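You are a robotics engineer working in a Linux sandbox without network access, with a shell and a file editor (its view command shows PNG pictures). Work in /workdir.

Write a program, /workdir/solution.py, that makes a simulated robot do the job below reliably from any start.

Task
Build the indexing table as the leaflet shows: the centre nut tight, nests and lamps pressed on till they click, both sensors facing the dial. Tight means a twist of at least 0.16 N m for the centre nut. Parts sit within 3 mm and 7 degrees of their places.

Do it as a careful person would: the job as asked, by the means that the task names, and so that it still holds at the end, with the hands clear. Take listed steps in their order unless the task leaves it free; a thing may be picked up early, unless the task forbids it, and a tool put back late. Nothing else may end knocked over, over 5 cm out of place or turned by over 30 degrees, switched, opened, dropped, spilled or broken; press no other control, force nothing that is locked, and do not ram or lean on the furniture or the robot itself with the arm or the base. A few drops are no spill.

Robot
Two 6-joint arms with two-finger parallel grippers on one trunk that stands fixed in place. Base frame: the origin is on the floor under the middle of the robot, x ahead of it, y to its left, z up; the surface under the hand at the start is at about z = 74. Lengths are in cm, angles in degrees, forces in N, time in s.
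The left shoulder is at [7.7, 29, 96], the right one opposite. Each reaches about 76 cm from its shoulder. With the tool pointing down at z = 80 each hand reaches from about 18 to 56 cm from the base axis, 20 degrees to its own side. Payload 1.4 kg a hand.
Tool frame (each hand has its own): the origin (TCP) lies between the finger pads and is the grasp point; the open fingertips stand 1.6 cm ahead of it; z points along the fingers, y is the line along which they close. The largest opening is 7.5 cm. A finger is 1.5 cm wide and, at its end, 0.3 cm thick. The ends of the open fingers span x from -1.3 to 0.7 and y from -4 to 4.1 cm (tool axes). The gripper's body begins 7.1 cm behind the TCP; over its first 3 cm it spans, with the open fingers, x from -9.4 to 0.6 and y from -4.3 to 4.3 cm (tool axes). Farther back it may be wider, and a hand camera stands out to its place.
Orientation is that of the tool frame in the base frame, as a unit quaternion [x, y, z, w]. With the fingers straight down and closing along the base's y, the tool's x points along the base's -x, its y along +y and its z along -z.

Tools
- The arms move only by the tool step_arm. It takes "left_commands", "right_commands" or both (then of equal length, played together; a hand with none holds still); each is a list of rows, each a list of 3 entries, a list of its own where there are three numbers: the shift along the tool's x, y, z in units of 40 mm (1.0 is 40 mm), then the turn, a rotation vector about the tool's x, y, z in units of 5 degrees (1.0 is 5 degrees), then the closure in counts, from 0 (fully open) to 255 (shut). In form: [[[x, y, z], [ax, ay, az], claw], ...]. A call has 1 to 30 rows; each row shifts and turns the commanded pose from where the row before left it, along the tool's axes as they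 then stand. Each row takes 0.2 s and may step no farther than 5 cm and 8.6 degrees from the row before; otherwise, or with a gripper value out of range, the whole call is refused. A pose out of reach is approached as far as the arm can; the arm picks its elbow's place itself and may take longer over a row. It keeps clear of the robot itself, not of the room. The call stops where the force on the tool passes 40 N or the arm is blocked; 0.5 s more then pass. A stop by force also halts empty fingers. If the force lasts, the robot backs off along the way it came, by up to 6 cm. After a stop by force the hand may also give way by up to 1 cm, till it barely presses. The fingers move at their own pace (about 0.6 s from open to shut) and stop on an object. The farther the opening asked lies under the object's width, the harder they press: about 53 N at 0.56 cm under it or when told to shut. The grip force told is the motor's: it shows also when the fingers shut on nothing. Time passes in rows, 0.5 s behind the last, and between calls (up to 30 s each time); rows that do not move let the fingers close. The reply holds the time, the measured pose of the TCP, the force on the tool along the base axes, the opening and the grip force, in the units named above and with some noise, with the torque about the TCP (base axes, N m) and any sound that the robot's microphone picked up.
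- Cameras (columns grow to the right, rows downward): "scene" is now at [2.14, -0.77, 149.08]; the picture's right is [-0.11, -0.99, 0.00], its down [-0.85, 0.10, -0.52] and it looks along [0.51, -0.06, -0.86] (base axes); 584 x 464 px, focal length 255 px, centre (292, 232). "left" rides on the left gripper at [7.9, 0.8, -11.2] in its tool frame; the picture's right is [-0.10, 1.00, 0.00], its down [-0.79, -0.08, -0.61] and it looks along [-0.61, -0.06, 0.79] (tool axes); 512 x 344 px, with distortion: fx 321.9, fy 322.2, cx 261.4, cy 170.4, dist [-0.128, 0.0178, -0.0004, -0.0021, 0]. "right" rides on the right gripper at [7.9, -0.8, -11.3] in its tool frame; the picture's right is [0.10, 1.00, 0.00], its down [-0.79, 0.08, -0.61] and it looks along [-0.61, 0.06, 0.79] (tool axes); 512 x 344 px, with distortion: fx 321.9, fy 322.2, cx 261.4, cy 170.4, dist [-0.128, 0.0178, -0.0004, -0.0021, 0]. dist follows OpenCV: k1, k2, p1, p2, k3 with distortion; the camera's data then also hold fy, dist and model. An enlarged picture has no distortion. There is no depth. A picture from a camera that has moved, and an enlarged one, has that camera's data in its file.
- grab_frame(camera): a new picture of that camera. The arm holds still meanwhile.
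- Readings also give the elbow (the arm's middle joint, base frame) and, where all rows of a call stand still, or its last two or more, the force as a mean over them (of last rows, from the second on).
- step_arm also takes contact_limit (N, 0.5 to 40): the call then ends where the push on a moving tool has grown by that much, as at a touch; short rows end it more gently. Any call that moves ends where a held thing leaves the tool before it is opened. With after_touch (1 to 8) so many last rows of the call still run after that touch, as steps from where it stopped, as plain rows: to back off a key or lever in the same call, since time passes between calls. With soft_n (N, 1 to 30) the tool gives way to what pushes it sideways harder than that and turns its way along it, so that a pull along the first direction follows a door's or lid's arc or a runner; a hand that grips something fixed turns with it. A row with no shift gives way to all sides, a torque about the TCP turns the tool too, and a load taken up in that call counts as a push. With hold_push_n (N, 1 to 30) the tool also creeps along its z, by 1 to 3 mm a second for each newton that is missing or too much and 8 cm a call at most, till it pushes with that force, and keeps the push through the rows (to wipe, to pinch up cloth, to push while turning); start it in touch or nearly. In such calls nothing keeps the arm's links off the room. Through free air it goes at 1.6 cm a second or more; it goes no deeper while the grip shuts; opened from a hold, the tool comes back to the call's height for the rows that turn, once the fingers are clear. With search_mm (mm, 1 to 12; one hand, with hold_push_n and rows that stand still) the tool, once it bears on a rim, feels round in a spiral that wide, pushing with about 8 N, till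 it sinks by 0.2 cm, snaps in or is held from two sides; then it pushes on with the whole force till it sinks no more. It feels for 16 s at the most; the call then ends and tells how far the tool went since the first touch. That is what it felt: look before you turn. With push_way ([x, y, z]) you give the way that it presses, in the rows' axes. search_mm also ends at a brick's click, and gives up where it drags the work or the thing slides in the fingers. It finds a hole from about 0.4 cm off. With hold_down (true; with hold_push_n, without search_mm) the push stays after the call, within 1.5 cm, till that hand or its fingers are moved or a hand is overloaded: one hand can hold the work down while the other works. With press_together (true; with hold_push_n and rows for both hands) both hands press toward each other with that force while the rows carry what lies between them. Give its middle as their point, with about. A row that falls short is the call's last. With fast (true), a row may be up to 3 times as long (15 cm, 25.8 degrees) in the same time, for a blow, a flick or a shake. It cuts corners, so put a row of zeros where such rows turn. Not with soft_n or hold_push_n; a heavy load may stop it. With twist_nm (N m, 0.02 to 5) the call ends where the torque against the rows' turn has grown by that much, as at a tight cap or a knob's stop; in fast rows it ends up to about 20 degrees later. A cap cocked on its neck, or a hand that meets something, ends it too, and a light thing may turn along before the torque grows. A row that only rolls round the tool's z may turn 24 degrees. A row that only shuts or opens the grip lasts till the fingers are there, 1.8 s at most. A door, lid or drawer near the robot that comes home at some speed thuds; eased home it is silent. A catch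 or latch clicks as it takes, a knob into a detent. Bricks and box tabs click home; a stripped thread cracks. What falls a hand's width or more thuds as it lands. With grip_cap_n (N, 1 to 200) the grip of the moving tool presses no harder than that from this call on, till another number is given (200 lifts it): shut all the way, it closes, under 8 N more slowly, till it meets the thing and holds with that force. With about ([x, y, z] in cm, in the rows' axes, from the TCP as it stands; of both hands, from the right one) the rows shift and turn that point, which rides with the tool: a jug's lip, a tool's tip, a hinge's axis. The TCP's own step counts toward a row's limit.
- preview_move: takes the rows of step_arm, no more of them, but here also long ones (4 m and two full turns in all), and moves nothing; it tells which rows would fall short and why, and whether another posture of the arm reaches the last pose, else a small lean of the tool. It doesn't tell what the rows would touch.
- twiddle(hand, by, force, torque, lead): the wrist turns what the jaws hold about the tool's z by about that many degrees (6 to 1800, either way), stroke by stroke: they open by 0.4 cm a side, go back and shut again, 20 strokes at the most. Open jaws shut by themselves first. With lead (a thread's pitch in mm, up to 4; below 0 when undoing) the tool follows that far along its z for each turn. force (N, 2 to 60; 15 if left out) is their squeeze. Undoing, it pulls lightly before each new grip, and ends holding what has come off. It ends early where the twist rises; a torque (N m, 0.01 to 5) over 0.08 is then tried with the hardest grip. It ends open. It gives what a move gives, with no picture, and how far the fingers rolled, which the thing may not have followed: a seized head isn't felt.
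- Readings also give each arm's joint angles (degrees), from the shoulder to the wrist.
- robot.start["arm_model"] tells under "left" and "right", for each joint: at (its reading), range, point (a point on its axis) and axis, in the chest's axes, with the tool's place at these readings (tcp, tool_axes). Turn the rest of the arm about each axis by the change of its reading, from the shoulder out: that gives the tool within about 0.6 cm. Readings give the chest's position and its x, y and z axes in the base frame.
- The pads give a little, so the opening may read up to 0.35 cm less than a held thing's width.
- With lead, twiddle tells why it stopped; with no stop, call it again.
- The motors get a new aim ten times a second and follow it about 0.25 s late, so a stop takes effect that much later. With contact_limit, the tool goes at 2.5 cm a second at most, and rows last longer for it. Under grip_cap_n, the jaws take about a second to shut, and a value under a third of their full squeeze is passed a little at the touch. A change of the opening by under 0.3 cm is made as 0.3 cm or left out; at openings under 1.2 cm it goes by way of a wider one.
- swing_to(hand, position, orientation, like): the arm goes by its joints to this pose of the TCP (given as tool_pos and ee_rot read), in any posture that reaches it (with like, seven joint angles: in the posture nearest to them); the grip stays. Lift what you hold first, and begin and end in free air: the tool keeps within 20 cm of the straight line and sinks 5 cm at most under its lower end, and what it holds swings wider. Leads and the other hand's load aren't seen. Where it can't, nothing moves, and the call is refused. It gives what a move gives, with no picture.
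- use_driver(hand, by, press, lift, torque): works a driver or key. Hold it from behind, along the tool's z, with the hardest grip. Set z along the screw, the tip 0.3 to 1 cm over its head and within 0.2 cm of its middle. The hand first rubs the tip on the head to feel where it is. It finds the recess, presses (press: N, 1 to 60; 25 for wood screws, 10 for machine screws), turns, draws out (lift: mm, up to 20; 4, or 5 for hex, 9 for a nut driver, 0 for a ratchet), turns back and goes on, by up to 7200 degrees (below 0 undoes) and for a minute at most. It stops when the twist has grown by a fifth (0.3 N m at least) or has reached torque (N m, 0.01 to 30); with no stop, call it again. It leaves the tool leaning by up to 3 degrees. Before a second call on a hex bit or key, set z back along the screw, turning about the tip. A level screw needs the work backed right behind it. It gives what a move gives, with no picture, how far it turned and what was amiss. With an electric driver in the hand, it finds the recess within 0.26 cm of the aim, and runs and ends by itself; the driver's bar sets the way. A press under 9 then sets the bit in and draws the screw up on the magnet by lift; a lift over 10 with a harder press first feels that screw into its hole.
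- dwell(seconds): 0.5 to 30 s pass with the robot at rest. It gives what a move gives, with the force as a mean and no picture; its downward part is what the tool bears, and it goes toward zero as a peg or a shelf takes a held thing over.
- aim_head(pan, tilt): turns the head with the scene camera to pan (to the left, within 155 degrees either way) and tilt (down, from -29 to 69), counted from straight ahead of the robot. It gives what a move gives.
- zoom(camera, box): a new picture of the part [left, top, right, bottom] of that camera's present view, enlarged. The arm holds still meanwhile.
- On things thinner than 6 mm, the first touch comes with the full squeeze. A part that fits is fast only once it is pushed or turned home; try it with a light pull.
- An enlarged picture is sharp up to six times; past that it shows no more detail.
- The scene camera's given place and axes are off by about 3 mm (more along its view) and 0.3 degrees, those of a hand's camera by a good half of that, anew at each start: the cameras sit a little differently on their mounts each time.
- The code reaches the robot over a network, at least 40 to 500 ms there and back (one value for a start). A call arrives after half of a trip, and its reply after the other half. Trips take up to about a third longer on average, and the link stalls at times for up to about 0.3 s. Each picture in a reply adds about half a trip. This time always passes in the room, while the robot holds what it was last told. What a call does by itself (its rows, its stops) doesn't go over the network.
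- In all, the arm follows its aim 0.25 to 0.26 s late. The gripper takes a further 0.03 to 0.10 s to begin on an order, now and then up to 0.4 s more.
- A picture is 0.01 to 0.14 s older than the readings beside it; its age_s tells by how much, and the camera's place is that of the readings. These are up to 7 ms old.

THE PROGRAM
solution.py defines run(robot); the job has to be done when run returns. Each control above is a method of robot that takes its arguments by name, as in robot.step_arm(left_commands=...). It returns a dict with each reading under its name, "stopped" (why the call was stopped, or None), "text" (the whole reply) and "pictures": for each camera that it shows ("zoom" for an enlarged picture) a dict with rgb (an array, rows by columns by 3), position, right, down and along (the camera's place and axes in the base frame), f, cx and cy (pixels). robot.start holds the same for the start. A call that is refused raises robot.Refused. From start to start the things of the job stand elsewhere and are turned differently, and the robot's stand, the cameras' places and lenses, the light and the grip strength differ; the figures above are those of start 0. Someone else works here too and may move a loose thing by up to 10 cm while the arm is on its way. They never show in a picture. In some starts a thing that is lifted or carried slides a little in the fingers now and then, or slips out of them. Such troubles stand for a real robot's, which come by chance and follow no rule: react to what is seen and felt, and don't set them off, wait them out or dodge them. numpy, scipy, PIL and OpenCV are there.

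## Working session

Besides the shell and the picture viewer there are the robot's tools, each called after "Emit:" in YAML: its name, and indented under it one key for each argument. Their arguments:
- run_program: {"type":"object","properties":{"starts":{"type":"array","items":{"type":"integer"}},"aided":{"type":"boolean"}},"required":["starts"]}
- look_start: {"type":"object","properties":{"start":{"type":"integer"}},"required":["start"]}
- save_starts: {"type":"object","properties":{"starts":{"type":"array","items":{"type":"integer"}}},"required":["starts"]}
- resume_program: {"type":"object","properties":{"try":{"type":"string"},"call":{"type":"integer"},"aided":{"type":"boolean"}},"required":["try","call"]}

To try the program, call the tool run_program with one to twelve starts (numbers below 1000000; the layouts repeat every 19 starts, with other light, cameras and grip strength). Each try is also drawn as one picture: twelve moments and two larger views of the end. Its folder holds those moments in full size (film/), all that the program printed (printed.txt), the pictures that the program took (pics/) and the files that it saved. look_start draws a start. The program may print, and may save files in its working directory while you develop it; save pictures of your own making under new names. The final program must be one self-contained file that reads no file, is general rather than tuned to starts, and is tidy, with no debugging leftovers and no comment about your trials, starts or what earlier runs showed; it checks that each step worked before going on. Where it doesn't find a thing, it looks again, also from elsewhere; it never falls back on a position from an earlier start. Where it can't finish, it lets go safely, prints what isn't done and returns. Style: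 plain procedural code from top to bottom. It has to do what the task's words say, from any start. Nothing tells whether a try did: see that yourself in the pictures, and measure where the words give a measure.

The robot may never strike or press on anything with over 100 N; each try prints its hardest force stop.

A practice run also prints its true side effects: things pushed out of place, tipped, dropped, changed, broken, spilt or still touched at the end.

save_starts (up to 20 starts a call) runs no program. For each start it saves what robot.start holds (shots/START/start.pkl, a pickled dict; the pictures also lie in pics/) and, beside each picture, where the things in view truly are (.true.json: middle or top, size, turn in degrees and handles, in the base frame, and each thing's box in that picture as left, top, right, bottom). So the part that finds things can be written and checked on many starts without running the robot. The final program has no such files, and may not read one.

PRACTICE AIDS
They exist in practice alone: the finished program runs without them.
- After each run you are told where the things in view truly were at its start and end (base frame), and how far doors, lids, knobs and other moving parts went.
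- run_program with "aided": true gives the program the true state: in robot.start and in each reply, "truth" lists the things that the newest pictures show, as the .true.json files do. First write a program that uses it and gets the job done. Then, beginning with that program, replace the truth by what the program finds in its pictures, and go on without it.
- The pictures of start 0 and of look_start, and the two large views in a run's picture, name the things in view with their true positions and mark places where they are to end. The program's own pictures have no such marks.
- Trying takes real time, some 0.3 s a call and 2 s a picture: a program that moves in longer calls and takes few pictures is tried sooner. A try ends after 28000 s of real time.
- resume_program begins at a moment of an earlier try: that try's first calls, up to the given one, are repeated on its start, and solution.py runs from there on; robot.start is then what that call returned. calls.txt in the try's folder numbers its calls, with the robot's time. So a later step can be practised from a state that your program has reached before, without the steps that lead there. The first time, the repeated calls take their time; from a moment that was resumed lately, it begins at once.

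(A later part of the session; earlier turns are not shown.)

```bash
cd /workdir && sed -n 868,935p solution.py; grep -n "^def " solution.py | sed -n 1,400p | awk -F'[ (]' '{printf "%s%s ", $1, $2}' | sed 's/def//g'; echo; cat build.py; ls src; ls *.py | head -100
```

```text
    told = np.delete(reply[hand + "_joint angles"], 2) - [0, 0, 0, 0, 90, 0]
    joints = told * np.where([1, 0, 0, 0, 1, 1], -SIDES[hand], 1)
    pose, *others = forward(hand, joints + np.vstack([np.zeros(6), 0.1 * np.eye(6)]))
    weights = np.repeat([3, 1], 3)
    slopes = np.array([weights * step_to(pose, other) / 0.1 for other in others])
    miss = weights * step_to(pose, read_pose(hand, reply))
    return joints + np.linalg.solve(slopes @ slopes.T + np.eye(6), slopes @ miss)


def new_arm(hand, start):
    motors, gap = read_joints(hand, start), start[hand + "_finger_gap"]
    mount = inv(read_pose(hand, start)) @ as_view(start["pictures"][hand])["pose"]
    return SimpleNamespace(hand=hand, motors=motors, aim=motors, slack=np.zeros(6), droop=np.zeros(6),
                           mount=mount, body=np.r_[filling(BODY, 1.6), filling(camera_housing(mount), 0.8)],
                           errors=USUAL_ERRORS, sightings=[], gap=gap, asked_gap=gap, gain=1.0, load=None, hold=None)


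def take_readings(job, reply):
    for arm in job.arms.values():
        motors = read_joints(arm.hand, reply)
        arm.slack = np.clip(arm.slack - (motors - arm.motors), -BACKLASH, BACKLASH)
        arm.motors, arm.gap = motors, reply[arm.hand + "_finger_gap"]
        if arm.load is not None:
            heard = str(reply.get("heard"))
            arm.load.clicked = "snap" in heard or (arm.load.clicked and "pop" not in heard)
    return reply


def bearing(arm, joints, push=0.0):
    """How far aims must lie off these joint angles to carry the load and press it down by so many newtons."""
    weight, point = (0, PAD) if arm.load is None else (KINDS[arm.load.kind].weight, arm.hold[:3, 3])
    here, *others = [forward(arm.hand, joints + turn)[..., 2, :] @ np.r_[point, 1]
                     for turn in np.vstack([np.zeros(6), 0.01 * np.eye(6)])]
    levers = (np.stack(others, -1) - here[..., None]) / 100 / np.radians(0.01)
    return arm.droop + (weight - push) * levers / STIFFNESS


def stay(job, arm, joints=None):
    """Tells an arm to be where it is, or at joint angles near by, so that its aim is known."""
    joints = arm.motors if joints is None else joints
    aim = joints + bearing(arm, joints)
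    pose, arm.aim = forward(arm.hand, aim), arm.motors
    with suppress(job.robot.Refused):
        take_readings(job, job.robot.swing_to(hand=arm.hand, position=pose[:3, 3].tolist(),
                                              orientation=Rotation.from_matrix(pose[:3, :3]).as_quat().tolist()))
        arm.aim = aim


def play(job, arm, aims, **options):
    """Plays rows through these joint angles, until they end or are stopped."""
    closure, rows = int(round(255 * (1 - arm.asked_gap / OPENING))), []
    for aim in aims:
        step = step_to(*forward(arm.hand, [arm.aim, aim]))
        count = int(max(norm(step[:3]) / 4.6, norm(step[3:]) / 8)) + 1
        poses = forward(arm.hand, np.linspace(arm.aim, aim, count + 1))
        rows += [[(step[:3] / 4).tolist(), (step[3:] / 5).tolist(), closure] for step in map(step_to, poses, poses[1:])]
        arm.aim = aim
    for first in range(0, len(rows), 30):
        reply = take_readings(job, job.robot.step_arm(**{arm.hand + "_commands": rows[first:first + 30]}, **options))
        if not reply["stopped"] and "out of reach" in reply["text"]:
            reply = dict(reply, stopped="out of reach")
        if reply["stopped"]:
            slipped = "left the tool" in reply["stopped"]
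            if slipped:
                arm.load = None
            stay(job, arm)
            require(not slipped, "it slipped out of the fingers")
            break
23:require 31:rot 42:frame 49:flat 53:raised 57:apply 61:inv 65:nudged 70:step_to 76:yaw_of 80:lean_of 84:wrapped 88:norm 100:arc 105:rectangle 109:prism 127:cylinder 133:block 141:hole 145:upturned 149:placed 153:corners_of 157:cut_angle 162:base_model 175:crank_model 184:star_model 193:dial_model 198:nut_model 203:post_model 211:post_marks 217:sensor_model 223:sensor_marks 229:lamp_model 238:ring_model 242:kind_of 284:as_view 292:project 297:on_plane 304:inside 309:rim_edges 324:side_edges 339:dome_edges 349:model_edges 364:hidden 380:visible_edges 392:edge_offsets 412:fit 440:fit_about 446:colour_classes 456:cropped 479:faces 485:paint 491:silhouette 503:match 529:extent 536:telling 547:ranked 562:search 572:bench_gain 580:stitched 591:find_base 598:find_leaflet 604:find_bench 608:colour_spots 620:places_to_try 637:yaws_of 641:ways_to_lie 647:ways_to_rest 656:middle_of 661:locate 674:locate_standing 681:locate_astray 695:locate_at 700:missing_parts 704:fixed_solids 708:finds_in 720:count_near 726:accept 738:find_parts 749:in_sight 756:park 768:bench_pictures 807:shoulder 811:forward 820:inverse 836:tool_turn 841:joint_errors 850:true_pose 854:tool_pose 858:camera_pose 862:read_pose 866:read_joints 877:new_arm 885:take_readings 896:bearing 905:stay 916:play 939:paced 951:wanted_angles 957:motor_angles 961:leading 972:follow 976:line 983:move 987:settle 1001:creep 1015:lower 1023:set_gap 1030:hull 1036:box 1040:finger 1047:camera_housing 1054:filling 1071:fingers_at 1075:finger_points 1080:in_the_way 1088:hand_view 1101:note_sighting 1108:calibrate 1147:solids_of 1151:scenery 1156:furniture 1162:height_map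 1171:widened 1176:grounds_of 1182:headroom 1194:travel 1213:grips_of 1224:strain 1233:pose_costs 1250:grip_costs 1257:askew 1265:shunned 1272:turns_of 1277:onward_costs 1282:from_the_edge 1286:free_spots 1303:rests_at 1313:seat_costs 1326:cheapest 1330:plan_carry 1374:deepened 1385:turn_costs 1398:leaflet_steps 1424:seat_of 1430:done_steps 1434:next_step 1438:loose_parts 1443:restack 1448:rides_on 1454:find_fixtures 1469:see_turn 1481:survey 1499:look_from 1509:calibrate_on_base 1527:search_by_hand 1536:look_round 1551:close_view 1556:right_way_round 1570:seen_near 1586:look_at 1605:note_pose 1612:held_pose 1616:holding_at 1621:squeezed 1629:close_on 1646:pick_up 1667:check_hold 1694:open_jaws 1702:let_go 1715:see_seat 1735:height_over 1739:sink 1750:wiggle 1756:holds_fast 1765:click_home 1776:feel_on 1798:stroke 1809:turn_nut 1815:tighten 1826:screw_down 1844:longest_stroke 1854:best_turn 1862:dial_turn 1866:centre_dial 1878:check_seated 1895:leave_on 1906:put_on 1924:put_down 1943:carry 1956:best_plan 1971:shut_in 1984:next_plan 1998:turn_dial_back 2009:clear_hands 2024:work 2049:new_job 2061:run 
# usage: build.py [exp.py [checkpoint.pkl]]  -> solution.py   (no args: clean build, log(...) lines stripped)
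import sys,glob,base64,re
s=''.join(open(f).read() for f in sorted(glob.glob('/workdir/src/[1-9]_*.py')))
if len(sys.argv)>1:
    s+=open('/workdir/devhooks.py').read()
    if len(sys.argv)>2: s+='BLOB=%r\n'%base64.b64encode(open(sys.argv[2],'rb').read())
    s+=open(sys.argv[1]).read()
else: s=re.sub(r'(?m)^ *log\(.*\n','',s)
open('/workdir/solution.py','w').write(s.rstrip('\n')+'\n'); compile(s,'solution','exec')
1_geometry.py
2_shapes.py
3_vision.py
4_survey.py
5_arms.py
6_plan.py
7_steps.py
8_moves.py
9_job.py
a1.py
a2.py
a3.py
a4.py
a5.py
build.py
dev.py
devhooks.py
dims.py
e1.py
e2.py
e3.py
e4.py
e_1.py
e_2.py
e_3.py
e_4.py
e_5.py
ed.py
endv.py
lib.py
mont.py
pf.py
solution.py
solution_040.py
solution_045.py
solution_051.py
solution_052.py
t1.py
t10.py
t11.py
t12.py
t13.py
t14.py
t15.py
t16.py
t17.py
t18.py
t19.py
t2.py
t20.py
t21.py
t22.py
t23.py
t24.py
t25.py
t26.py
t27.py
t28.py
t29.py
t3.py
t30.py
t31.py
t32.py
t33.py
t34.py
t35.py
t36.py
t37.py
t38.py
t39.py
t4.py
t40.py
t41.py
t42.py
t43.py
t44.py
t45.py
t46.py
t47.py
t48.py
t49.py
t5.py
t50.py
t51.py
t52.py
t53.py
t54.py
t55.py
t56.py
t57.py
t58.py
t59.py
t6.py
t60.py
t61.py
t62.py
t63.py
t64.py
t65.py
t66.py
t67.py
t68.py
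t69.py
t7.py
t70.py
t71.py
t72.py
t73.py
t74.py
```

```bash
cd /workdir && for s in 326 339 321; do echo == $s; awk '{print $1, $2, $4}' runs/052_start$s/calls.txt | tail -330 | awk '{printf "%s:%s:%s ", $1, $2, substr($3,1,4)}' | fold -w 250; echo; done | cut -c1-250 | head -80
```

```text
== 326
759:1104.0:step 760:1104.1:zoom 761:1105.4:step 762:1105.5:zoom 763:1106.8:step 764:1107.8:step 765:1109.1:step 766:1109.4:zoom 767:1109.8:zoom 768:1118.5:step 769:1119.4:swin 770:1119.6:zoom 771:1121.3:step 772:1121.5:zoom 773:1122.6:swin 774:1123.7
:step 775:1124.7:step 776:1125.6:swin 777:1126.9:step 778:1127.9:step 779:1129.0:step 780:1130.0:step 781:1131.1:step 782:1132.1:step 783:1132.2:zoom 784:1133.6:step 785:1134.7:step 786:1139.1:step 787:1140.6:step 788:1141.5:swin 789:1145.1:step 790:
1145.2:zoom 791:1145.7:zoom 792:1146.7:swin 793:1150.3:step 794:1152.6:step 795:1153.6:swin 796:1157.3:step 797:1159.5:step 798:1161.8:step 799:1163.1:step 800:1164.1:step 801:1165.4:step 802:1165.5:zoom 803:1165.8:zoom 804:1167.3:step 805:1169.8:ste
p 806:1170.7:swin 807:1170.8:zoom 808:1172.4:step 809:1172.5:zoom 810:1173.7:swin 811:1174.9:step 812:1176.0:step 813:1177.0:step 814:1178.2:step 815:1179.3:step 816:1180.3:step 817:1181.4:step 818:1182.2:swin 819:1183.5:step 820:1183.6:zoom 821:1185
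.4:step 822:1186.7:step 823:1191.0:step 824:1192.4:step 825:1193.3:swin 826:1197.0:step 827:1197.1:zoom 828:1197.3:zoom 829:1198.4:swin 830:1202.1:step 831:1204.3:step 832:1206.6:step 833:1207.8:step 834:1208.9:step 835:1210.1:step 836:1210.3:zoom 83
7:1210.6:zoom 838:1213.8:step 839:1219.3:step 840:1220.8:step 841:1221.6:swin 842:1221.8:zoom 843:1224.1:step 844:1224.2:zoom 845:1225.4:swin 846:1226.4:step 847:1227.5:step 848:1228.5:step 849:1229.6:step 850:1230.7:step 851:1231.8:step 852:1232.6:s
win 853:1233.9:step 854:1234.0:zoom 855:1235.3:step 856:1236.6:step 857:1241.7:step 858:1242.7:step 859:1243.6:swin 860:1247.2:step 861:1247.4:zoom 862:1247.6:zoom 863:1248.6:swin 864:1252.3:step 865:1254.7:step 866:1257.0:step 867:1258.5:step 868:12
59.5:step 869:1260.8:step 870:1261.0:zoom 871:1261.3:zoom 872:1264.7:step 873:1268.0:step 874:1269.2:step 875:1270.1:swin 876:1270.2:zoom 877:1272.5:step 878:1272.7:zoom 879:1273.8:swin 880:1274.8:step 881:1275.9:step 882:1277.0:step 883:1277.8:swin 
884:1279.1:step 885:1280.1:step 886:1280.3:zoom 887:1282.1:step 888:1283.6:step 889:1287.6:step 890:1287.8:zoom 891:1290.2:step 892:1292.4:step 893:1293.7:step 894:1294.7:step 895:1296.0:step 896:1297.7:step 897:1303.7:step 898:1305.0:step 899:1305.9
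:swin 900:1306.0:zoom 901:1308.3:step 902:1308.5:zoom 903:1309.6:swin 904:1310.6:step 905:1311.7:step 906:1312.7:step 907:1313.8:step 908:1314.7:swin 909:1315.9:step 910:1316.0:zoom 911:1317.3:step 912:1318.6:step 913:1325.4:step 914:1326.3:step 915:
1327.4:step 916:1328.2:swin 917:1331.9:step 918:1332.0:zoom 919:1332.3:zoom 920:1333.3:swin 921:1337.0:step 922:1339.2:step 923:1341.5:step 924:1342.8:step 925:1343.6:step 926:1344.8:step 927:1345.0:zoom 928:1345.3:zoom 929:1347.4:step 930:1352.5:ste
p 931:1357.2:step 932:1358.4:step 933:1359.3:swin 934:1359.4:zoom 935:1360.8:step 936:1361.0:zoom 937:1362.0:swin 938:1363.1:step 939:1364.1:step 940:1365.2:step 941:1366.3:step 942:1367.3:step 943:1368.4:step 944:1369.2:swin 945:1370.5:step 946:1371
.6:step 947:1371.7:zoom 948:1373.4:step 949:1374.7:step 950:1378.6:step 951:1379.4:swin 952:1383.3:step 953:1383.4:zoom 954:1383.7:zoom 955:1384.6:swin 956:1388.3:step 957:1390.5:step 958:1394.2:step 959:1395.1:swin 960:1396.2:step 961:1397.2:step 96
2:1398.6:step 963:1398.8:zoom 964:1399.0:zoom 965:1400.6:step 966:1402.8:step 967:1403.9:step 968:1404.8:swin 969:1404.9:zoom 970:1406.5:step 971:1406.6:zoom 972:1407.7:swin 973:1408.9:step 974:1410.0:step 975:1411.1:step 976:1411.9:swin 977:1413.2:s
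tep 978:1414.2:step 979:1415.3:step 980:1416.3:step 981:1417.4:step 982:1418.4:step 983:1419.5:step 984:1419.7:zoom 985:1420.7:swin 986:1421.7:step 987:1422.8:step 988:1423.8:step 989:1424.8:step 990:1425.9:step 991:1426.9:step 992:1427.1:zoom 993:14
28.4:step 994:1429.7:step 995:1432.3:step 996:1433.1:swin 997:1437.0:step 998:1437.1:zoom 999:1437.3:zoom 1000:1438.4:swin 1001:1442.0:step 1002:1444.3:step 1003:1445.2:swin 1004:1448.8:step 1005:1451.1:step 1006:1452.0:swin 1007:1455.6:step 1008:145
7.9:step 1009:1458.7:swin 1010:1462.4:step 1011:1462.5:zoom 1012:1463.0:zoom 1013:1464.0:swin 1014:1467.7:step 1015:1469.9:step 1016:1473.4:step 1017:1475.2:step 1018:1476.9:step 1019:1478.7:step 1020:1479.5:swin 1021:1486.0:step 1022:1486.9:swin 102
3:1487.8:swin 1024:1490.0:step 1025:1492.3:step 1026:1493.1:step 1027:1495.4:step 1028:1497.6:step 1029:1498.7:step 1030:1499.7:step 1031:1501.1:step 1032:1501.9:step 1033:1503.1:step 1034:1508.0:step 1035:1508.1:grab 1036:1508.3:zoom 1037:1508.5:zoo
m 1038:1508.8:zoom 1039:1509.0:zoom 1040:1509.2:zoom 1041:1509.4:zoom 1042:1509.6:zoom 1043:1509.8:zoom 1044:1510.0:zoom 1045:1510.2:zoom 1046:1515.8:step 1047:1516.6:swin 1048:1516.8:zoom 1049:1519.1:step 1050:1519.2:zoom 1051:1520.2:swin 1052:1521.
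5:step 1053:1522.5:step 1054:1523.6:step 1055:1524.5:swin 1056:1525.5:step 1057:1525.6:zoom 1058:1527.3:step 1059:1529.6:step 1060:1531.9:step 1061:1532.7:swin 1062:1536.4:step 1063:1541.0:step 1064:1542.1:swin 1065:1543.2:step 1066:1544.2:step 1067:
1545.7:step 1068:1545.8:zoom 1069:1546.2:zoom 1070:1547.3:step 1071:1548.2:step 1072:1549.2:step 1073:1554.1:step 1074:1554.2:grab 1075:1554.5:zoom 1076:1554.7:zoom 1077:1554.9:zoom 1078:1555.1:zoom 1079:1555.3:zoom 1080:1555.5:zoom 1081:1555.8:zoom 
1082:1556.0:zoom 1083:1556.2:zoom 1084:1556.4:zoom 1085:1557.5:step 1086:1558.5:step 1087:1559.4:step 1088:1560.2:step 
== 339
868:1292.3:swin 869:1293.5:step 870:1294.5:step 871:1295.5:step 872:1296.5:step 873:1296.6:zoom 874:1298.4:step 875:1299.6:step 876:1303.0:step 877:1304.4:step 878:1305.2:swin 879:1309.0:step 880:1309.2:zoom 881:1309.3:zoom 882:1310.2:swin 883:1314.0
:step 884:1316.2:step 885:1318.4:step 886:1319.7:step 887:1321.5:step 888:1322.8:step 889:1322.9:zoom 890:1323.1:zoom 891:1325.5:step 892:1329.0:step 893:1330.1:step 894:1331.0:swin 895:1331.0:zoom 896:1332.7:step 897:1332.8:zoom 898:1333.8:swin 899:
1334.8:step 900:1335.8:step 901:1336.8:step 902:1337.8:step 903:1338.8:step 904:1339.8:step 905:1340.8:step 906:1341.6:swin 907:1342.8:step 908:1343.8:step 909:1343.9:zoom 910:1345.6:step 911:1346.8:step 912:1350.5:step 913:1350.7:zoom 914:1353.2:ste
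p 915:1355.4:step 916:1356.8:step 917:1357.8:step 918:1359.0:step 919:1360.6:step 920:1363.4:step 921:1364.2:swin 922:1364.3:zoom 923:1365.9:step 924:1366.0:zoom 925:1367.1:swin 926:1368.3:step 927:1369.3:step 928:1370.3:step 929:1371.1:swin 930:1372
.3:step 931:1373.3:step 932:1373.4:zoom 933:1375.2:step 934:1376.4:step 935:1380.7:step 936:1382.1:step 937:1382.9:swin 938:1386.5:step 939:1386.6:zoom 940:1386.8:zoom 941:1387.7:swin 942:1391.5:step 943:1393.7:step 944:1394.5:swin 945:1398.1:step 94
6:1400.3:step 947:1401.2:swin 948:1404.8:step 949:1407.0:step 950:1407.8:swin 951:1411.6:step 952:1411.7:zoom 953:1411.9:zoom 954:1412.8:swin 955:1416.4:step 956:1418.6:step 957:1419.4:swin 958:1423.0:step 959:1425.3:step 960:1426.2:swin 961:1430.0:s
tep 962:1432.3:step 963:1434.6:step 964:1435.8:step 965:1436.8:step 966:1438.0:step 967:1438.1:zoom 968:1438.3:zoom 969:1441.2:step 970:1443.7:step 971:1444.9:step 972:1445.7:swin 973:1445.8:zoom 974:1447.8:step 975:1447.9:zoom 976:1449.0:swin 977:14
50.0:step 978:1450.8:swin 979:1452.0:step 980:1453.0:step 981:1454.0:step 982:1454.1:zoom 983:1455.3:step 984:1456.4:step 985:1460.4:step 986:1461.4:step 987:1462.2:swin 988:1465.8:step 989:1465.9:zoom 990:1466.1:zoom 991:1467.0:swin 992:1470.8:step 
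993:1473.2:step 994:1474.0:swin 995:1478.1:step 996:1480.3:step 997:1482.5:step 998:1484.0:step 999:1485.0:step 1000:1486.4:step 1001:1486.5:zoom 1002:1486.7:zoom 1003:1488.9:step 1004:1491.5:step 1005:1492.8:step 1006:1493.6:swin 1007:1493.7:zoom 10
08:1495.7:step 1009:1495.8:zoom 1010:1496.9:swin 1011:1497.9:step 1012:1498.9:step 1013:1499.7:swin 1014:1500.9:step 1015:1501.9:step 1016:1502.9:step 1017:1503.9:step 1018:1504.9:step 1019:1505.9:step 1020:1507.0:step 1021:1507.1:zoom 1022:1508.1:sw
in 1023:1509.1:step 1024:1510.1:step 1025:1511.1:step 1026:1512.1:step 1027:1513.1:step 1028:1514.1:step 1029:1515.1:step 1030:1515.2:zoom 1031:1516.4:step 1032:1517.6:step 1033:1521.7:step 1034:1522.9:step 1035:1523.7:swin 1036:1527.3:step 1037:1527
.4:zoom 1038:1527.5:zoom 1039:1528.5:swin 1040:1532.1:step 1041:1534.3:step 1042:1535.2:swin 1043:1538.8:step 1044:1541.0:step 1045:1541.8:swin 1046:1545.4:step 1047:1547.6:step 1048:1548.4:swin 1049:1552.2:step 1050:1552.3:zoom 1051:1552.5:zoom 1052
:1553.5:swin 1053:1557.0:step 1054:1559.3:step 1055:1560.1:swin 1056:1563.7:step 1057:1565.9:step 1058:1568.1:step 1059:1569.3:step 1060:1570.3:step 1061:1571.5:step 1062:1571.6:zoom 1063:1571.9:zoom 1064:1574.0:step 1065:1579.0:step 1066:1584.1:step
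 1067:1585.1:step 1068:1585.9:swin 1069:1586.0:zoom 1070:1587.3:step 1071:1587.4:zoom 1072:1588.4:swin 1073:1589.4:step 1074:1590.4:step 1075:1591.4:step 1076:1592.2:swin 1077:1593.4:step 1078:1594.4:step 1079:1594.5:zoom 1080:1596.1:step 1081:1597.3
:step 1082:1600.8:step 1083:1601.6:swin 1084:1605.4:step 1085:1605.5:zoom 1086:1605.6:zoom 1087:1606.6:swin 1088:1610.2:step 1089:1612.4:step 1090:1617.3:step 1091:1618.1:swin 1092:1618.9:swin 1093:1619.9:step 1094:1620.9:step 1095:1622.3:step 1096:1
622.4:zoom 1097:1622.6:zoom 1098:1624.2:step 1099:1627.0:step 1100:1628.2:step 1101:1629.0:swin 1102:1629.1:zoom 1103:1630.9:step 1104:1631.0:zoom 1105:1631.9:swin 1106:1632.9:step 1107:1633.9:step 1108:1634.7:swin 1109:1635.9:step 1110:1636.9:step 1
111:1637.0:zoom 1112:1638.2:step 1113:1639.4:step 1114:1643.2:step 1115:1644.0:swin 1116:1647.8:step 1117:1647.9:zoom 1118:1648.2:zoom 1119:1649.1:swin 1120:1653.0:step 1121:1655.2:step 1122:1660.5:step 1123:1661.3:swin 1124:1668.4:step 1125:1669.2:s
win 1126:1676.3:step 1127:1677.1:swin 1128:1684.2:step 1129:1685.0:swin 1130:1692.2:step 1131:1693.0:swin 1132:1693.8:swin 1133:1696.0:step 1134:1698.4:step 1135:1699.2:step 1136:1701.4:step 1137:1703.9:step 1138:1704.9:step 1139:1705.9:step 1140:170
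7.1:step 1141:1707.9:step 1142:1708.9:step 1143:1713.9:step 1144:1714.0:grab 1145:1714.1:zoom 1146:1714.3:zoom 1147:1714.4:zoom 1148:1714.6:zoom 1149:1714.7:zoom 1150:1714.8:zoom 1151:1715.0:zoom 1152:1715.1:zoom 1153:1721.7:step 1154:1722.5:swin 115
5:1722.6:zoom 1156:1724.6:step 1157:1724.7:zoom 1158:1725.7:swin 1159:1726.7:step 1160:1727.7:step 1161:1728.7:step 1162:1729.5:swin 1163:1730.7:step 1164:1731.7:step 1165:1732.7:step 1166:1733.7:step 1167:1734.7:step 1168:1734.8:zoom 1169:1736.4:ste
p 1170:1738.6:step 1171:1741.0:step 1172:1741.8:swin 1173:1745.7:step 1174:1750.9:step 1175:1751.8:swin 1176:1752.8:step 1177:1754.2:step 1178:1755.4:step 1179:1755.5:zoom 1180:1755.7:zoom 1181:1756.8:step 1182:1757.6:step 1183:1758.6:step 1184:1763.
8:step 1185:1763.9:grab 1186:1764.1:zoom 1187:1764.2:zoom 1188:1764.3:zoom 1189:1764.5:zoom 1190:1764.6:zoom 1191:1764.8:zoom 1192:1764.9:zoom 1193:1765.1:zoom 1194:1766.1:step 1195:1767.1:step 1196:1767.9:step 1197:1768.7:step 
== 321
749:1127.2:swin 750:1127.3:zoom 751:1128.8:step 752:1129.0:zoom 753:1130.0:swin 754:1131.3:step 755:1132.4:step 756:1133.4:step 757:1134.3:swin 758:1135.5:step 759:1136.6:step 760:1137.7:step 761:1137.8:zoom 762:1139.1:step 763:1140.5:step 764:1144.5
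:step 765:1145.8:step 766:1146.7:swin 767:1150.3:step 768:1150.5:zoom 769:1150.7:zoom 770:1151.8:swin 771:1155.5:step 772:1157.8:step 773:1160.0:step 774:1162.3:step 775:1162.4:zoom 776:1163.7:step 777:1163.8:zoom 778:1165.2:step 779:1165.3:zoom 780:
1166.6:step 781:1166.7:zoom 782:1168.0:step 783:1168.2:zoom 784:1169.5:step 785:1169.6:zoom 786:1170.9:step 787:1171.1:zoom 788:1172.6:step 789:1173.6:step 790:1174.9:step 791:1175.0:zoom 792:1175.4:zoom 793:1184.0:step 794:1188.4:step 795:1189.3:swi
n 796:1189.5:zoom 797:1191.0:step 798:1191.2:zoom 799:1192.4:swin 800:1193.4:step 801:1194.5:step 802:1195.4:swin 803:1196.6:step 804:1197.7:step 805:1198.8:step 806:1198.9:zoom 807:1200.8:step 808:1201.8:step 809:1205.7:step 810:1207.2:step 811:1208
.0:swin 812:1211.7:step 813:1211.9:zoom 814:1212.1:zoom 815:1213.1:swin 816:1217.0:step 817:1219.2:step 818:1221.5:step 819:1222.8:step 820:1223.8:step 821:1225.1:step 822:1225.2:zoom 823:1225.6:zoom 824:1227.2:step 825:1231.1:step 826:1231.9:swin 82
7:1232.1:zoom 828:1233.7:step 829:1233.8:zoom 830:1235.0:swin 831:1236.1:step 832:1237.1:step 833:1238.2:step 834:1239.4:step 835:1240.4:step 836:1241.5:step 837:1242.4:swin 838:1243.6:step 839:1244.7:step 840:1245.8:step 841:1245.9:zoom 842:1247.3:s
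tep 843:1248.4:step 844:1253.3:step 845:1254.8:step 846:1255.7:swin 847:1259.4:step 848:1259.5:zoom 849:1260.0:zoom 850:1261.0:swin 851:1264.7:step 852:1266.9:step 853:1267.8:swin 854:1271.5:step 855:1273.8:step 856:1276.0:step 857:1277.4:step 858:12
78.4:step 859:1279.7:step 860:1279.9:zoom 861:1280.2:zoom 862:1284.4:step 863:1287.2:step 864:1288.5:step 865:1289.4:swin 866:1289.5:zoom 867:1291.9:step 868:1292.0:zoom 869:1293.2:swin 870:1294.2:step 871:1295.3:step 872:1296.3:step 873:1297.4:step 
874:1298.5:step 875:1299.5:step 876:1300.6:step 877:1301.5:swin 878:1302.7:step 879:1303.8:step 880:1304.8:step 881:1305.0:zoom 882:1306.3:step 883:1307.6:step 884:1311.1:step 885:1311.2:zoom 886:1313.6:step 887:1315.9:step 888:1317.2:step 889:1318.2
:step 890:1319.5:step 891:1322.8:step 892:1328.9:step 893:1330.2:step 894:1331.0:swin 895:1331.2:zoom 896:1333.4:step 897:1333.6:zoom 898:1334.7:swin 899:1335.8:step 900:1336.8:step 901:1337.9:step 902:1338.8:swin 903:1340.0:step 904:1341.1:step 905:
1342.1:step 906:1342.3:zoom 907:1344.1:step 908:1345.2:step 909:1350.5:step 910:1351.8:step 911:1352.7:swin 912:1356.3:step 913:1356.5:zoom 914:1356.8:zoom 915:1357.8:swin 916:1361.5:step 917:1363.8:step 918:1366.1:step 919:1367.5:step 920:1369.0:ste
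p 921:1370.3:step 922:1370.4:zoom 923:1370.7:zoom 924:1376.1:step 925:1377.3:step 926:1378.2:swin 927:1378.3:zoom 928:1380.4:step 929:1380.6:zoom 930:1381.7:swin 931:1382.7:step 932:1383.8:step 933:1384.8:step 934:1385.9:step 935:1387.0:step 936:1388
.0:step 937:1389.1:step 938:1390.0:swin 939:1391.2:step 940:1392.3:step 941:1393.3:step 942:1394.4:step 943:1394.5:zoom 944:1395.8:step 945:1397.1:step 946:1400.0:step 947:1400.1:zoom 948:1402.6:step 949:1404.9:step 950:1406.4:step 951:1407.4:step 95
2:1408.7:step 953:1410.4:step 954:1416.5:step 955:1417.8:step 956:1418.6:swin 957:1418.8:zoom 958:1420.9:step 959:1421.1:zoom 960:1422.2:swin 961:1423.3:step 962:1424.3:step 963:1425.4:step 964:1426.5:step 965:1427.5:step 966:1428.6:step 967:1429.5:s
win 968:1430.8:step 969:1431.8:step 970:1432.9:step 971:1434.0:step 972:1434.1:zoom 973:1435.4:step 974:1436.7:step 975:1441.2:step 976:1442.2:step 977:1443.1:swin 978:1446.8:step 979:1447.0:zoom 980:1447.4:zoom 981:1448.6:swin 982:1452.3:step 983:14
54.6:step 984:1456.8:step 985:1458.1:step 986:1459.2:step 987:1460.4:step 988:1460.6:zoom 989:1461.0:zoom 990:1463.2:step 991:1468.3:step 992:1472.4:step 993:1473.5:step 994:1474.3:swin 995:1474.5:zoom 996:1476.1:step 997:1476.3:zoom 998:1477.3:swin 
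999:1478.6:step 1000:1479.7:step 1001:1480.5:swin 1002:1481.8:step 1003:1482.9:step 1004:1483.0:zoom 1005:1484.8:step 1006:1486.1:step 1007:1490.1:step 1008:1491.0:swin 1009:1494.9:step 1010:1495.0:zoom 1011:1495.3:zoom 1012:1496.3:swin 1013:1500.0:s
tep 1014:1502.3:step 1015:1505.8:step 1016:1507.6:step 1017:1508.6:swin 1018:1509.6:step 1019:1510.7:step 1020:1512.0:step 1021:1512.1:zoom 1022:1512.5:zoom 1023:1514.0:step 1024:1516.3:step 1025:1517.6:step 1026:1518.4:swin 1027:1518.6:zoom 1028:152
0.3:step 1029:1520.5:zoom 1030:1521.5:swin 1031:1522.6:step 1032:1523.6:step 1033:1524.7:step 1034:1525.6:swin 1035:1526.8:step 1036:1527.9:step 1037:1528.9:step 1038:1530.0:step 1039:1531.0:step 1040:1532.1:step 1041:1533.2:step 1042:1533.3:zoom 104
3:1535.0:step 1044:1536.2:step 1045:1539.8:step 1046:1540.7:swin 1047:1544.6:step 1048:1544.7:zoom 1049:1545.0:zoom 1050:1546.0:swin 1051:1549.7:step 1052:1552.0:step 1053:1555.2:step 1054:1556.2:swin 1055:1557.2:step 1056:1558.3:step 1057:1559.6:ste
p 1058:1559.7:zoom 1059:1560.1:zoom 1060:1561.2:step 1061:1562.1:step 1062:1563.2:step 1063:1568.0:step 1064:1568.2:grab 1065:1568.4:zoom 1066:1568.7:zoom 1067:1568.9:zoom 1068:1569.1:zoom 1069:1569.4:zoom 1070:1569.6:zoom 1071:1569.8:zoom 1072:1570.
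1:zoom 1073:1570.3:zoom 1074:1570.5:zoom 1075:1571.8:step 1076:1572.9:step 1077:1573.8:step 1078:1574.6:step 
```

```bash
cd /workdir && sed -n 935,1028p solution.py; sed -n 1621,1666p solution.py; sed -n 1694,1714p solution.py; sed -n 1398,1423p solution.py
```

```text
            break
    return reply


def paced(arm, aims, pace):
    """Aims along the same way, at most pace apart, with a soft start and end."""
    aims = np.vstack([arm.aim, aims])
    poses = forward(arm.hand, aims)
    steps = np.array(list(map(step_to, poses, poses[1:])))
    effort = np.r_[0, np.cumsum(np.maximum(norm(steps[:, :3]) / pace, norm(steps[:, 3:]) / 7.5) + 1e-6)]
    count = int(np.ceil(effort[-1])) + 1
    speed = np.minimum(np.minimum(np.arange(count), np.arange(count)[::-1]) + 1, 2.0)
    marks = np.cumsum(speed) / speed.sum() * effort[-1]
    return np.array([np.interp(marks, effort, angles) for angles in aims.T]).T


def wanted_angles(arm, poses):
    """Where the motors would have to stand for these poses of the true tool, and the arm's stretch."""
    joints, stretch = inverse(arm.hand, frame(-arm.errors[6:9]) @ np.array(poses))
    return joints - joint_errors(arm.errors, joints), stretch


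def motor_angles(arm, poses):
    return np.clip(wanted_angles(arm, poses)[0], *(JOINT_RANGE + [[1], [-1]]))


def leading(arm, poses, push=0.0, share=1.0):
    """Aims that lead the true tool through poses, ahead of each joint by a share of its friction."""
    goals = motor_angles(arm, poses)
    reached, way, aims = arm.motors + arm.slack, np.zeros(6), []
    for goal in goals:
        moving = np.abs(goal - reached) > 0.05
        reached, way = np.where(moving, goal, reached), np.where(moving, np.sign(goal - reached), way)
        aims.append(reached + way * (share * FRICTION + BACKLASH))
    return aims + bearing(arm, goals, push)


def follow(job, arm, poses, pace=4.0):
    require(not play(job, arm, paced(arm, leading(arm, poses), pace))["stopped"], "the arm met something")


def line(start, end):
    """Poses on the straight way to end, about a centimetre apart."""
    step = step_to(start, end)
    count = int(max(norm(step[:3]), norm(step[3:]) / 4)) + 1
    return [nudged(start, step * share) for share in np.arange(1, count + 1) / count]


def move(job, arm, goal, pace=2.0):
    follow(job, arm, line(tool_pose(arm), goal), pace)


def settle(job, arm, goal, learning=0.0):
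    """Moves to a near pose, where a fading shake frees the joints of their friction and play.

    In free air, a share of what the joints then rest off their goal is learnt as their droop.
    """
    stay(job, arm)
    joints = motor_angles(arm, goal)
    shake = SHAKE[:, None] * (FRICTION + BACKLASH) * [1, 1, 1, -1, 1, 1]
    going = paced(arm, leading(arm, line(tool_pose(arm), goal)), 1.5)
    play(job, arm, np.r_[going, joints + bearing(arm, joints) + shake])
    arm.slack = np.zeros(6)
    arm.droop = arm.droop + learning * np.clip(joints - arm.motors, -0.7, 0.7)


def creep(job, arm, goal):
    """Moves to a near pose without passing it, making up bit by bit for what the joints trail."""
    stay(job, arm)
    joints = motor_angles(arm, goal)
    play(job, arm, paced(arm, leading(arm, line(tool_pose(arm), goal), share=0.5), 1.0))
    for _ in range(6):
        miss = joints - arm.motors - arm.slack
        if norm(tool_pose(arm)[:3, 3] - true_pose(arm, joints, arm.errors)[:3, 3]) < 0.12:
            break
        way, lag = np.sign(miss), arm.aim - bearing(arm, joints) - arm.motors
        lead = way * np.clip(way * lag, 0.5 * FRICTION, 2.2 * FRICTION)
        play(job, arm, [np.where(np.abs(miss) > 0.04, arm.aim - lag + lead + miss, arm.aim)] * 2)


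def lower(job, arm, goal, push):
    """A short, slow move that ends pressing down by so many newtons."""
    joints = motor_angles(arm, goal)
    lead = np.clip((joints - arm.motors) / 0.15, -1, 1) * (FRICTION + BACKLASH)
    going = np.linspace(arm.motors, joints, 6)[1:] + lead + bearing(arm, joints)
    play(job, arm, np.r_[going, np.linspace(going[-1], joints + bearing(arm, joints, push), 4)[1:]])


def set_gap(job, arm, gap, **options):
    arm.asked_gap = min(gap, OPENING)
    play(job, arm, [arm.aim], **options)


# ---------------------------------------------------------------- the gripper and its camera
def squeezed(kind, hold):
    """The pose in the tool that the flat jaws give to a part: between them, and square to them."""
    across, middle = hold[1, :3], flat(z=KINDS[kind].height / 2)
    square = across * (np.abs(across) == np.abs(across).max() if KINDS[kind].flats else [1, 1, 0])
    hold = hold @ middle @ frame(R=Rotation.align_vectors([across], [square])[0].as_matrix())
    return flat(y=-hold[1, 3]) @ hold @ inv(middle)


def close_on(job, arm, part, pose, grip, force):
    """Brings the open jaws round a resting part, by sight, and shuts them on it; gives its pose."""
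    width = KINDS[part.kind].width
    for _ in range(3):
        creep(job, arm, pose @ grip)
        pose = look_at(job, arm, part, pose)
        miss = apply(tool_pose(arm), PAD) - apply(pose @ grip, PAD)
        if (norm(miss[:2]) < 0.3 and abs(miss[2]) < 0.2) or miss[2] > 1.2:
            break
    require(norm(miss) < 0.7, "the jaws don't get round it")
    set_gap(job, arm, 0, grip_cap_n=force)
    require(0.7 * width < arm.gap < width + 0.6, "the jaws missed it")
    arm.load, arm.hold = part, squeezed(part.kind, inv(tool_pose(arm)) @ pose)
    part.pose, part.astray = None, True
    return pose


def pick_up(job, arm, part, grip):
    """Looks at a part from above and grips it, unless it lies so that another grip has to be chosen."""
    kind, planned = KINDS[part.kind], part.pose
    above = apply(planned, kind.corners)[:, 2].max() + 2.6 - apply(planned @ grip, PAD)[2]
    arm.asked_gap = kind.width * (np.abs(grip[:3, 1]).sum() if kind.flats else 1) + JAW_PLAY
    travel(job, arm, raised(planned @ grip, max(HOVER, above)))
    stay(job, arm)
    pose = look_at(job, arm, part, planned, first=True)
    note_pose(part, pose)
    change = step_to(planned, part.pose)
    if norm(change[:3]) > 1.2 or norm(change[3:]) > 10 or np.isinf(strain(arm, [part.pose @ grip])[0]):
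        return
    move(job, arm, raised(pose @ grip, 1.5))
    pose = look_at(job, arm, part, pose)
    short = norm(apply(grip, PAD)[:2])
    if short > 0.1 and not kind.flats and not part.astray:
        grip = deepened(job, arm, part, planned, pose, grip)
    creep(job, arm, raised(pose @ grip, 1.0))
    close_on(job, arm, part, pose, grip, LIGHT_GRIP if short > 0.5 else FIRM_GRIP)


def open_jaws(job, arm):
    """Takes the strain off a part that stands, and opens the jaws round it."""
    part = arm.load
    part.pose, arm.load = held_pose(arm), None
    play(job, arm, paced(arm, [arm.motors + arm.droop], 1.0))
    set_gap(job, arm, KINDS[part.kind].width + JAW_PLAY)


def let_go(job, arm):
    open_jaws(job, arm)
    move(job, arm, raised(tool_pose(arm), HOVER))


# ---------------------------------------------------------------- putting parts on

# Where to aim at each try: off by so much in x and y, and turned by so much.
TRIES = [(0, 0, 0), (0, 0, 0), (0, 0, 0), (0.14, 0, 1.5), (-0.07, 0.12, -1.5), (-0.07, -0.12, 0),
         (-0.22, 0, 3), (0.11, -0.19, -3), (0.11, 0.19, 0), (0, 0, 0), (0.3, 0, -5), (0, 0.3, 5),
         (-0.3, 0, 0), (0, -0.3, 0)]


def leaflet_steps():
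    """Each step: the kind of part, the step that it sits on (None: the base plate), its pose on
    that, how far it slides down, how it is fastened, and how high it rests until then."""
    def step(name, kind, on, seat, rise, fasten=None, rest=0.0):
        return SimpleNamespace(name=name, kind=kind, on=on, seat=seat, rise=rise, fasten=fasten, rest=rest,
                               part=None, yaw=0.0)

    steps = [step("tall bush", "tall bush", None, flat(), 7.7),
             step("short bush", "short bush", None, flat(0, -7), 3.3),
             step("crank", "crank", None, flat(0, -7, 1.2, -90), 2.1),
             step("star wheel", "star wheel", None, flat(z=1.8), 5.9),
             step("dial", "dial", "star wheel", flat(z=2.6), 3.3),
             step("centre nut", "nut", None, flat(z=6.7), 1.0, "screw", THREAD_LENGTH)]
    stations = {"blue": 90, "green": 0, "yellow": -90, "red": 180}
    steps += [step("nest for " + shade, "nest", "dial", flat(yaw=yaw) @ flat(5.35, 0, 0.6), 0.6, "click")
              for shade, yaw in stations.items()]
    steps += [step(shade + " workpiece", shade + " workpiece", "nest for " + shade, flat(z=1.05), 0.85)
              for shade in stations]
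    posts = {"far": flat(9.6, 0, 0, 180), "left": flat(0, 9.6, 0, -90)}
    steps += [step(side + " post", "post", None, seat, 1.5) for side, seat in posts.items()]
    steps += [step(side + " sensor", "sensor", side + " post", flat(z=6.2), 1.0) for side in posts]
    steps += [step("green lamp", "green lamp", None, flat(8.5, -12.5, 1.4), 0.7, "click", 0.42),
              step("red lamp", "red lamp", "green lamp", flat(z=3.25), 0.75, "click", 0.42)]
    return {entry.name: entry for entry in steps}
```

```bash
cd /workdir && cat devhooks.py | head -70; ls x*.py | tail -5; cat x21.py; sed -n '1010,1068p' runs/052_start326/calls.txt | cut -c1-100 | awk '{printf "%s | ", $0} END {print ""}'; ls runs/052_start326/pics | tail -70 | grep png | tr '\n' ' '
```

```text
# ======== dev hooks
import pickle, time, os, base64, traceback
np.set_printoptions(precision=2,suppress=True,linewidth=200)
_LOG=open('log.txt','w'); _N=[0,0,0.]; _T0=time.time()
def log(*a):
    print('[%d %.0f]'%(_N[1],_N[2]),*[round(float(x),3) if isinstance(x,(float,np.floating)) else x for x in a],file=_LOG,flush=True)
def _draw(view,items,blockers=()):
    im=np.clip(view['rgb'][:,:,::-1],0,255).astype(np.uint8).copy()
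    for (model,T),col in zip(items,[(0,255,255),(255,0,255),(0,255,0),(0,128,255)]*19):
        X,u,n=visible_edges(view,model,T,blockers)
        for x,y in u: cv2.circle(im,(int(x*16),int(y*16)),9,col,-1,cv2.LINE_AA,4)
    return im
_fit=fit; KEEP=[False]; QUIET=[False]
_find_parts=find_parts
def find_parts(*a):
    QUIET[0]=True
    try: return _find_parts(*a)
    finally: QUIET[0]=False
def fit(view,model,T,spread,blockers=(),reaches=(6,4,3,2)):
    f=_fit(view,model,T,spread,blockers,reaches)
    if view['rgb'].shape[1]==512 and len(model) and not QUIET[0]:
        _N[0]+=1; os.makedirs('f',exist_ok=True)
        im=_draw(view,[(model,f['pose'])],blockers); cv2.putText(im,'%d c%d %.2f'%(_N[0],_N[1],f['share']),(4,14),0,.5,(0,0,255),1)
        cv2.imwrite('f/%03d.jpg'%_N[0],im)
        name=next((k for k,v in KINDS.items() if v.model[0]['corners'] is model[0]['corners']),'model')
        log('   fit',_N[0],name,'share %.2f n %d'%(f['share'],f['count']),step_to(T,f['pose']))
        if KEEP[0]: pickle.dump(dict(rgb=cv2.imencode('.png',np.clip(view['rgb'],0,255).astype('uint8'))[1],view={k:view[k] for k in('f','centre','pose')},name=name,T=T,pose=f['pose'],blockers=blockers,spread=spread,model=model),open('f/%03d.pkl'%_N[0],'wb'))
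    return f
class _Robot:
    def __init__(s,r): s._r=r; s.start=r.start; s.Refused=r.Refused; s.last=r.start
    def __getattr__(s,n):
        def call(**kw):
            r=getattr(s._r,n)(**kw); _N[1]+=1
            if 'time_s' in r: _N[2]=r['time_s']; s.last=r
            opts={k:v for k,v in kw.items() if not k.endswith('commands')}
            if n not in('zoom','grab_frame'):
                h=kw.get('hand') or ('left' if 'left_commands' in kw else 'right')
                extra={k:v for k,v in r.items() if k not in s.start and k not in('stopped','text','pictures','truth','stops so far') and not k.startswith('stopped') and 'allow' not in k and 'mean' not in k}
                if VERBOSE[0] or r.get('stopped') or extra: log('  ',n,h[0],len(kw.get(h+'_commands',[])),opts or '','F',r.get(h+'_wrist_force'),'gap',r.get(h+'_finger_gap'),r.get(h+'_finger_force'),r.get('stopped') or '',extra or '')
            return r
        return call
VERBOSE=[True]
def checkpoint(job,name):
    d={k:v for k,v in vars(job).items() if k not in('robot','wide')}
    d['wide']={h:dict(v,rgb=np.zeros((344,512,0))) for h,v in job.wide.items()}
    pickle.dump((d,_N[1]),open(f'ck_{name}.pkl','wb')); log('checkpoint',name,'call',_N[1])
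def restore(robot,blob):
    d,n=pickle.loads(base64.b64decode(blob)); _N[1]=n
    return SimpleNamespace(robot=robot,**d)
def shot(job,name,cam='scene',at=None,mag=5):
    p=job.robot.grab_frame(camera=cam)['pictures'][cam]
    if at is not None:
        v=as_view(p); size=np.array(p['rgb'].shape[1::-1]); c=np.clip(project(v,at),size/mag/2,size-size/mag/2)
        p=job.robot.zoom(camera=cam,box=np.r_[c-size/mag/2,c+size/mag/2].tolist())['pictures']['zoom']
    cv2.imwrite(f's_{name}.jpg',p['rgb'][:,:,::-1]); return p

def keep_survey(job,view):
    im=_draw(view,[(KINDS[p.kind].model,p.pose) for p in job.parts if p.pose is not None]); cv2.imwrite('survey%d.jpg'%_N[1],im)
    cv2.imwrite('survey%d.png'%_N[1],np.clip(view['rgb'][:,:,::-1],0,255).astype('uint8'))
    pickle.dump(dict(view={k:view[k] for k in('f','centre','pose')},job={k:v for k,v in vars(job).items() if k not in('robot','wide')}),open('survey%d.pkl'%_N[1],'wb'))
_next_plan=next_plan; _CK=set()
def next_plan(job,step):
    if step.name not in _CK: _CK.add(step.name); checkpoint(job,step.name.replace(' ','_'))
    return _next_plan(job,step)
def go(job):
    try:
        work(job)
        if next_step(job): log('FAILED',next_step(job).name)
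        checkpoint(job,'end')
x6.py
x7.py
x8.py
x9.py
xf.py

_dial_turn=dial_turn; BIAS=[0.]
def dial_turn(job): return _dial_turn(job)-BIAS[0]
def run(robot):
    robot=_Robot(robot); VERBOSE[0]=False; KEEP[0]=False
    job=new_job(robot)
    work(job); log('FIRST END',len(done_steps(job)),_dial_turn(job) if next_step(job) is None else None)
    for bias in (2.4,-2.4):
        if next_step(job) is None:
            try:
                BIAS[0]=bias; turn_dial_back(job)
            except Exception as e: log('TROUBLE setup',e,traceback.format_exc())
            BIAS[0]=0; log('SPOILT',_dial_turn(job))
            if bias>0: work(job); log('AGAIN END',len(done_steps(job)),_dial_turn(job))
    go(job); log('FINAL',_dial_turn(job))
1010 1462.4 s step_arm | 1011 1462.5 s zoom | 1012 1463.0 s zoom | 1013 1464.0 s swing_to | 1014 1467.7 s step_arm | 1015 1469.9 s step_arm | 1016 1473.4 s step_arm | 1017 1475.2 s step_arm | 1018 1476.9 s step_arm | 1019 1478.7 s step_arm | 1020 1479.5 s swing_to | 1021 1486.0 s step_arm | 1022 1486.9 s swing_to | 1023 1487.8 s swing_to | 1024 1490.0 s step_arm | 1025 1492.3 s step_arm | 1026 1493.1 s step_arm | 1027 1495.4 s step_arm | 1028 1497.6 s step_arm | 1029 1498.7 s step_arm | 1030 1499.7 s step_arm | 1031 1501.1 s step_arm | 1032 1501.9 s step_arm | 1033 1503.1 s step_arm | 1034 1508.0 s step_arm | 1035 1508.1 s grab_frame | 1036 1508.3 s zoom | 1037 1508.5 s zoom | 1038 1508.8 s zoom | 1039 1509.0 s zoom | 1040 1509.2 s zoom | 1041 1509.4 s zoom | 1042 1509.6 s zoom | 1043 1509.8 s zoom | 1044 1510.0 s zoom | 1045 1510.2 s zoom | 1046 1515.8 s step_arm | 1047 1516.6 s swing_to | 1048 1516.8 s zoom | 1049 1519.1 s step_arm | 1050 1519.2 s zoom | 1051 1520.2 s swing_to | 1052 1521.5 s step_arm | 1053 1522.5 s step_arm | 1054 1523.6 s step_arm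 | 1055 1524.5 s swing_to | 1056 1525.5 s step_arm | 1057 1525.6 s zoom | 1058 1527.3 s step_arm | 1059 1529.6 s step_arm | 1060 1531.9 s step_arm | 1061 1532.7 s swing_to | 1062 1536.4 s step_arm | 1063 1541.0 s step_arm | 1064 1542.1 s swing_to | 1065 1543.2 s step_arm | 1066 1544.2 s step_arm | 1067 1545.7 s step_arm | 1068 1545.8 s zoom | 
824_zoom.png 827_zoom.png 829_zoom.png 840_zoom.png 847_zoom.png 848_zoom.png 859_zoom.png 860_zoom.png 865_zoom.png 867_zoom.png 878_zoom.png 885_zoom.png 886_zoom.png 894_zoom.png 895_zoom.png 900_zoom.png 902_zoom.png 913_zoom.png 920_zoom.png 921_zoom.png 929_zoom.png 930_zoom.png 935_zoom.png 937_zoom.png 945_zoom.png 949_zoom.png 960_zoom.png 962_zoom.png 970_zoom.png 978_zoom.png 979_zoom.png 987_zoom.png 988_zoom.png 994_zoom.png 996_zoom.png 
```

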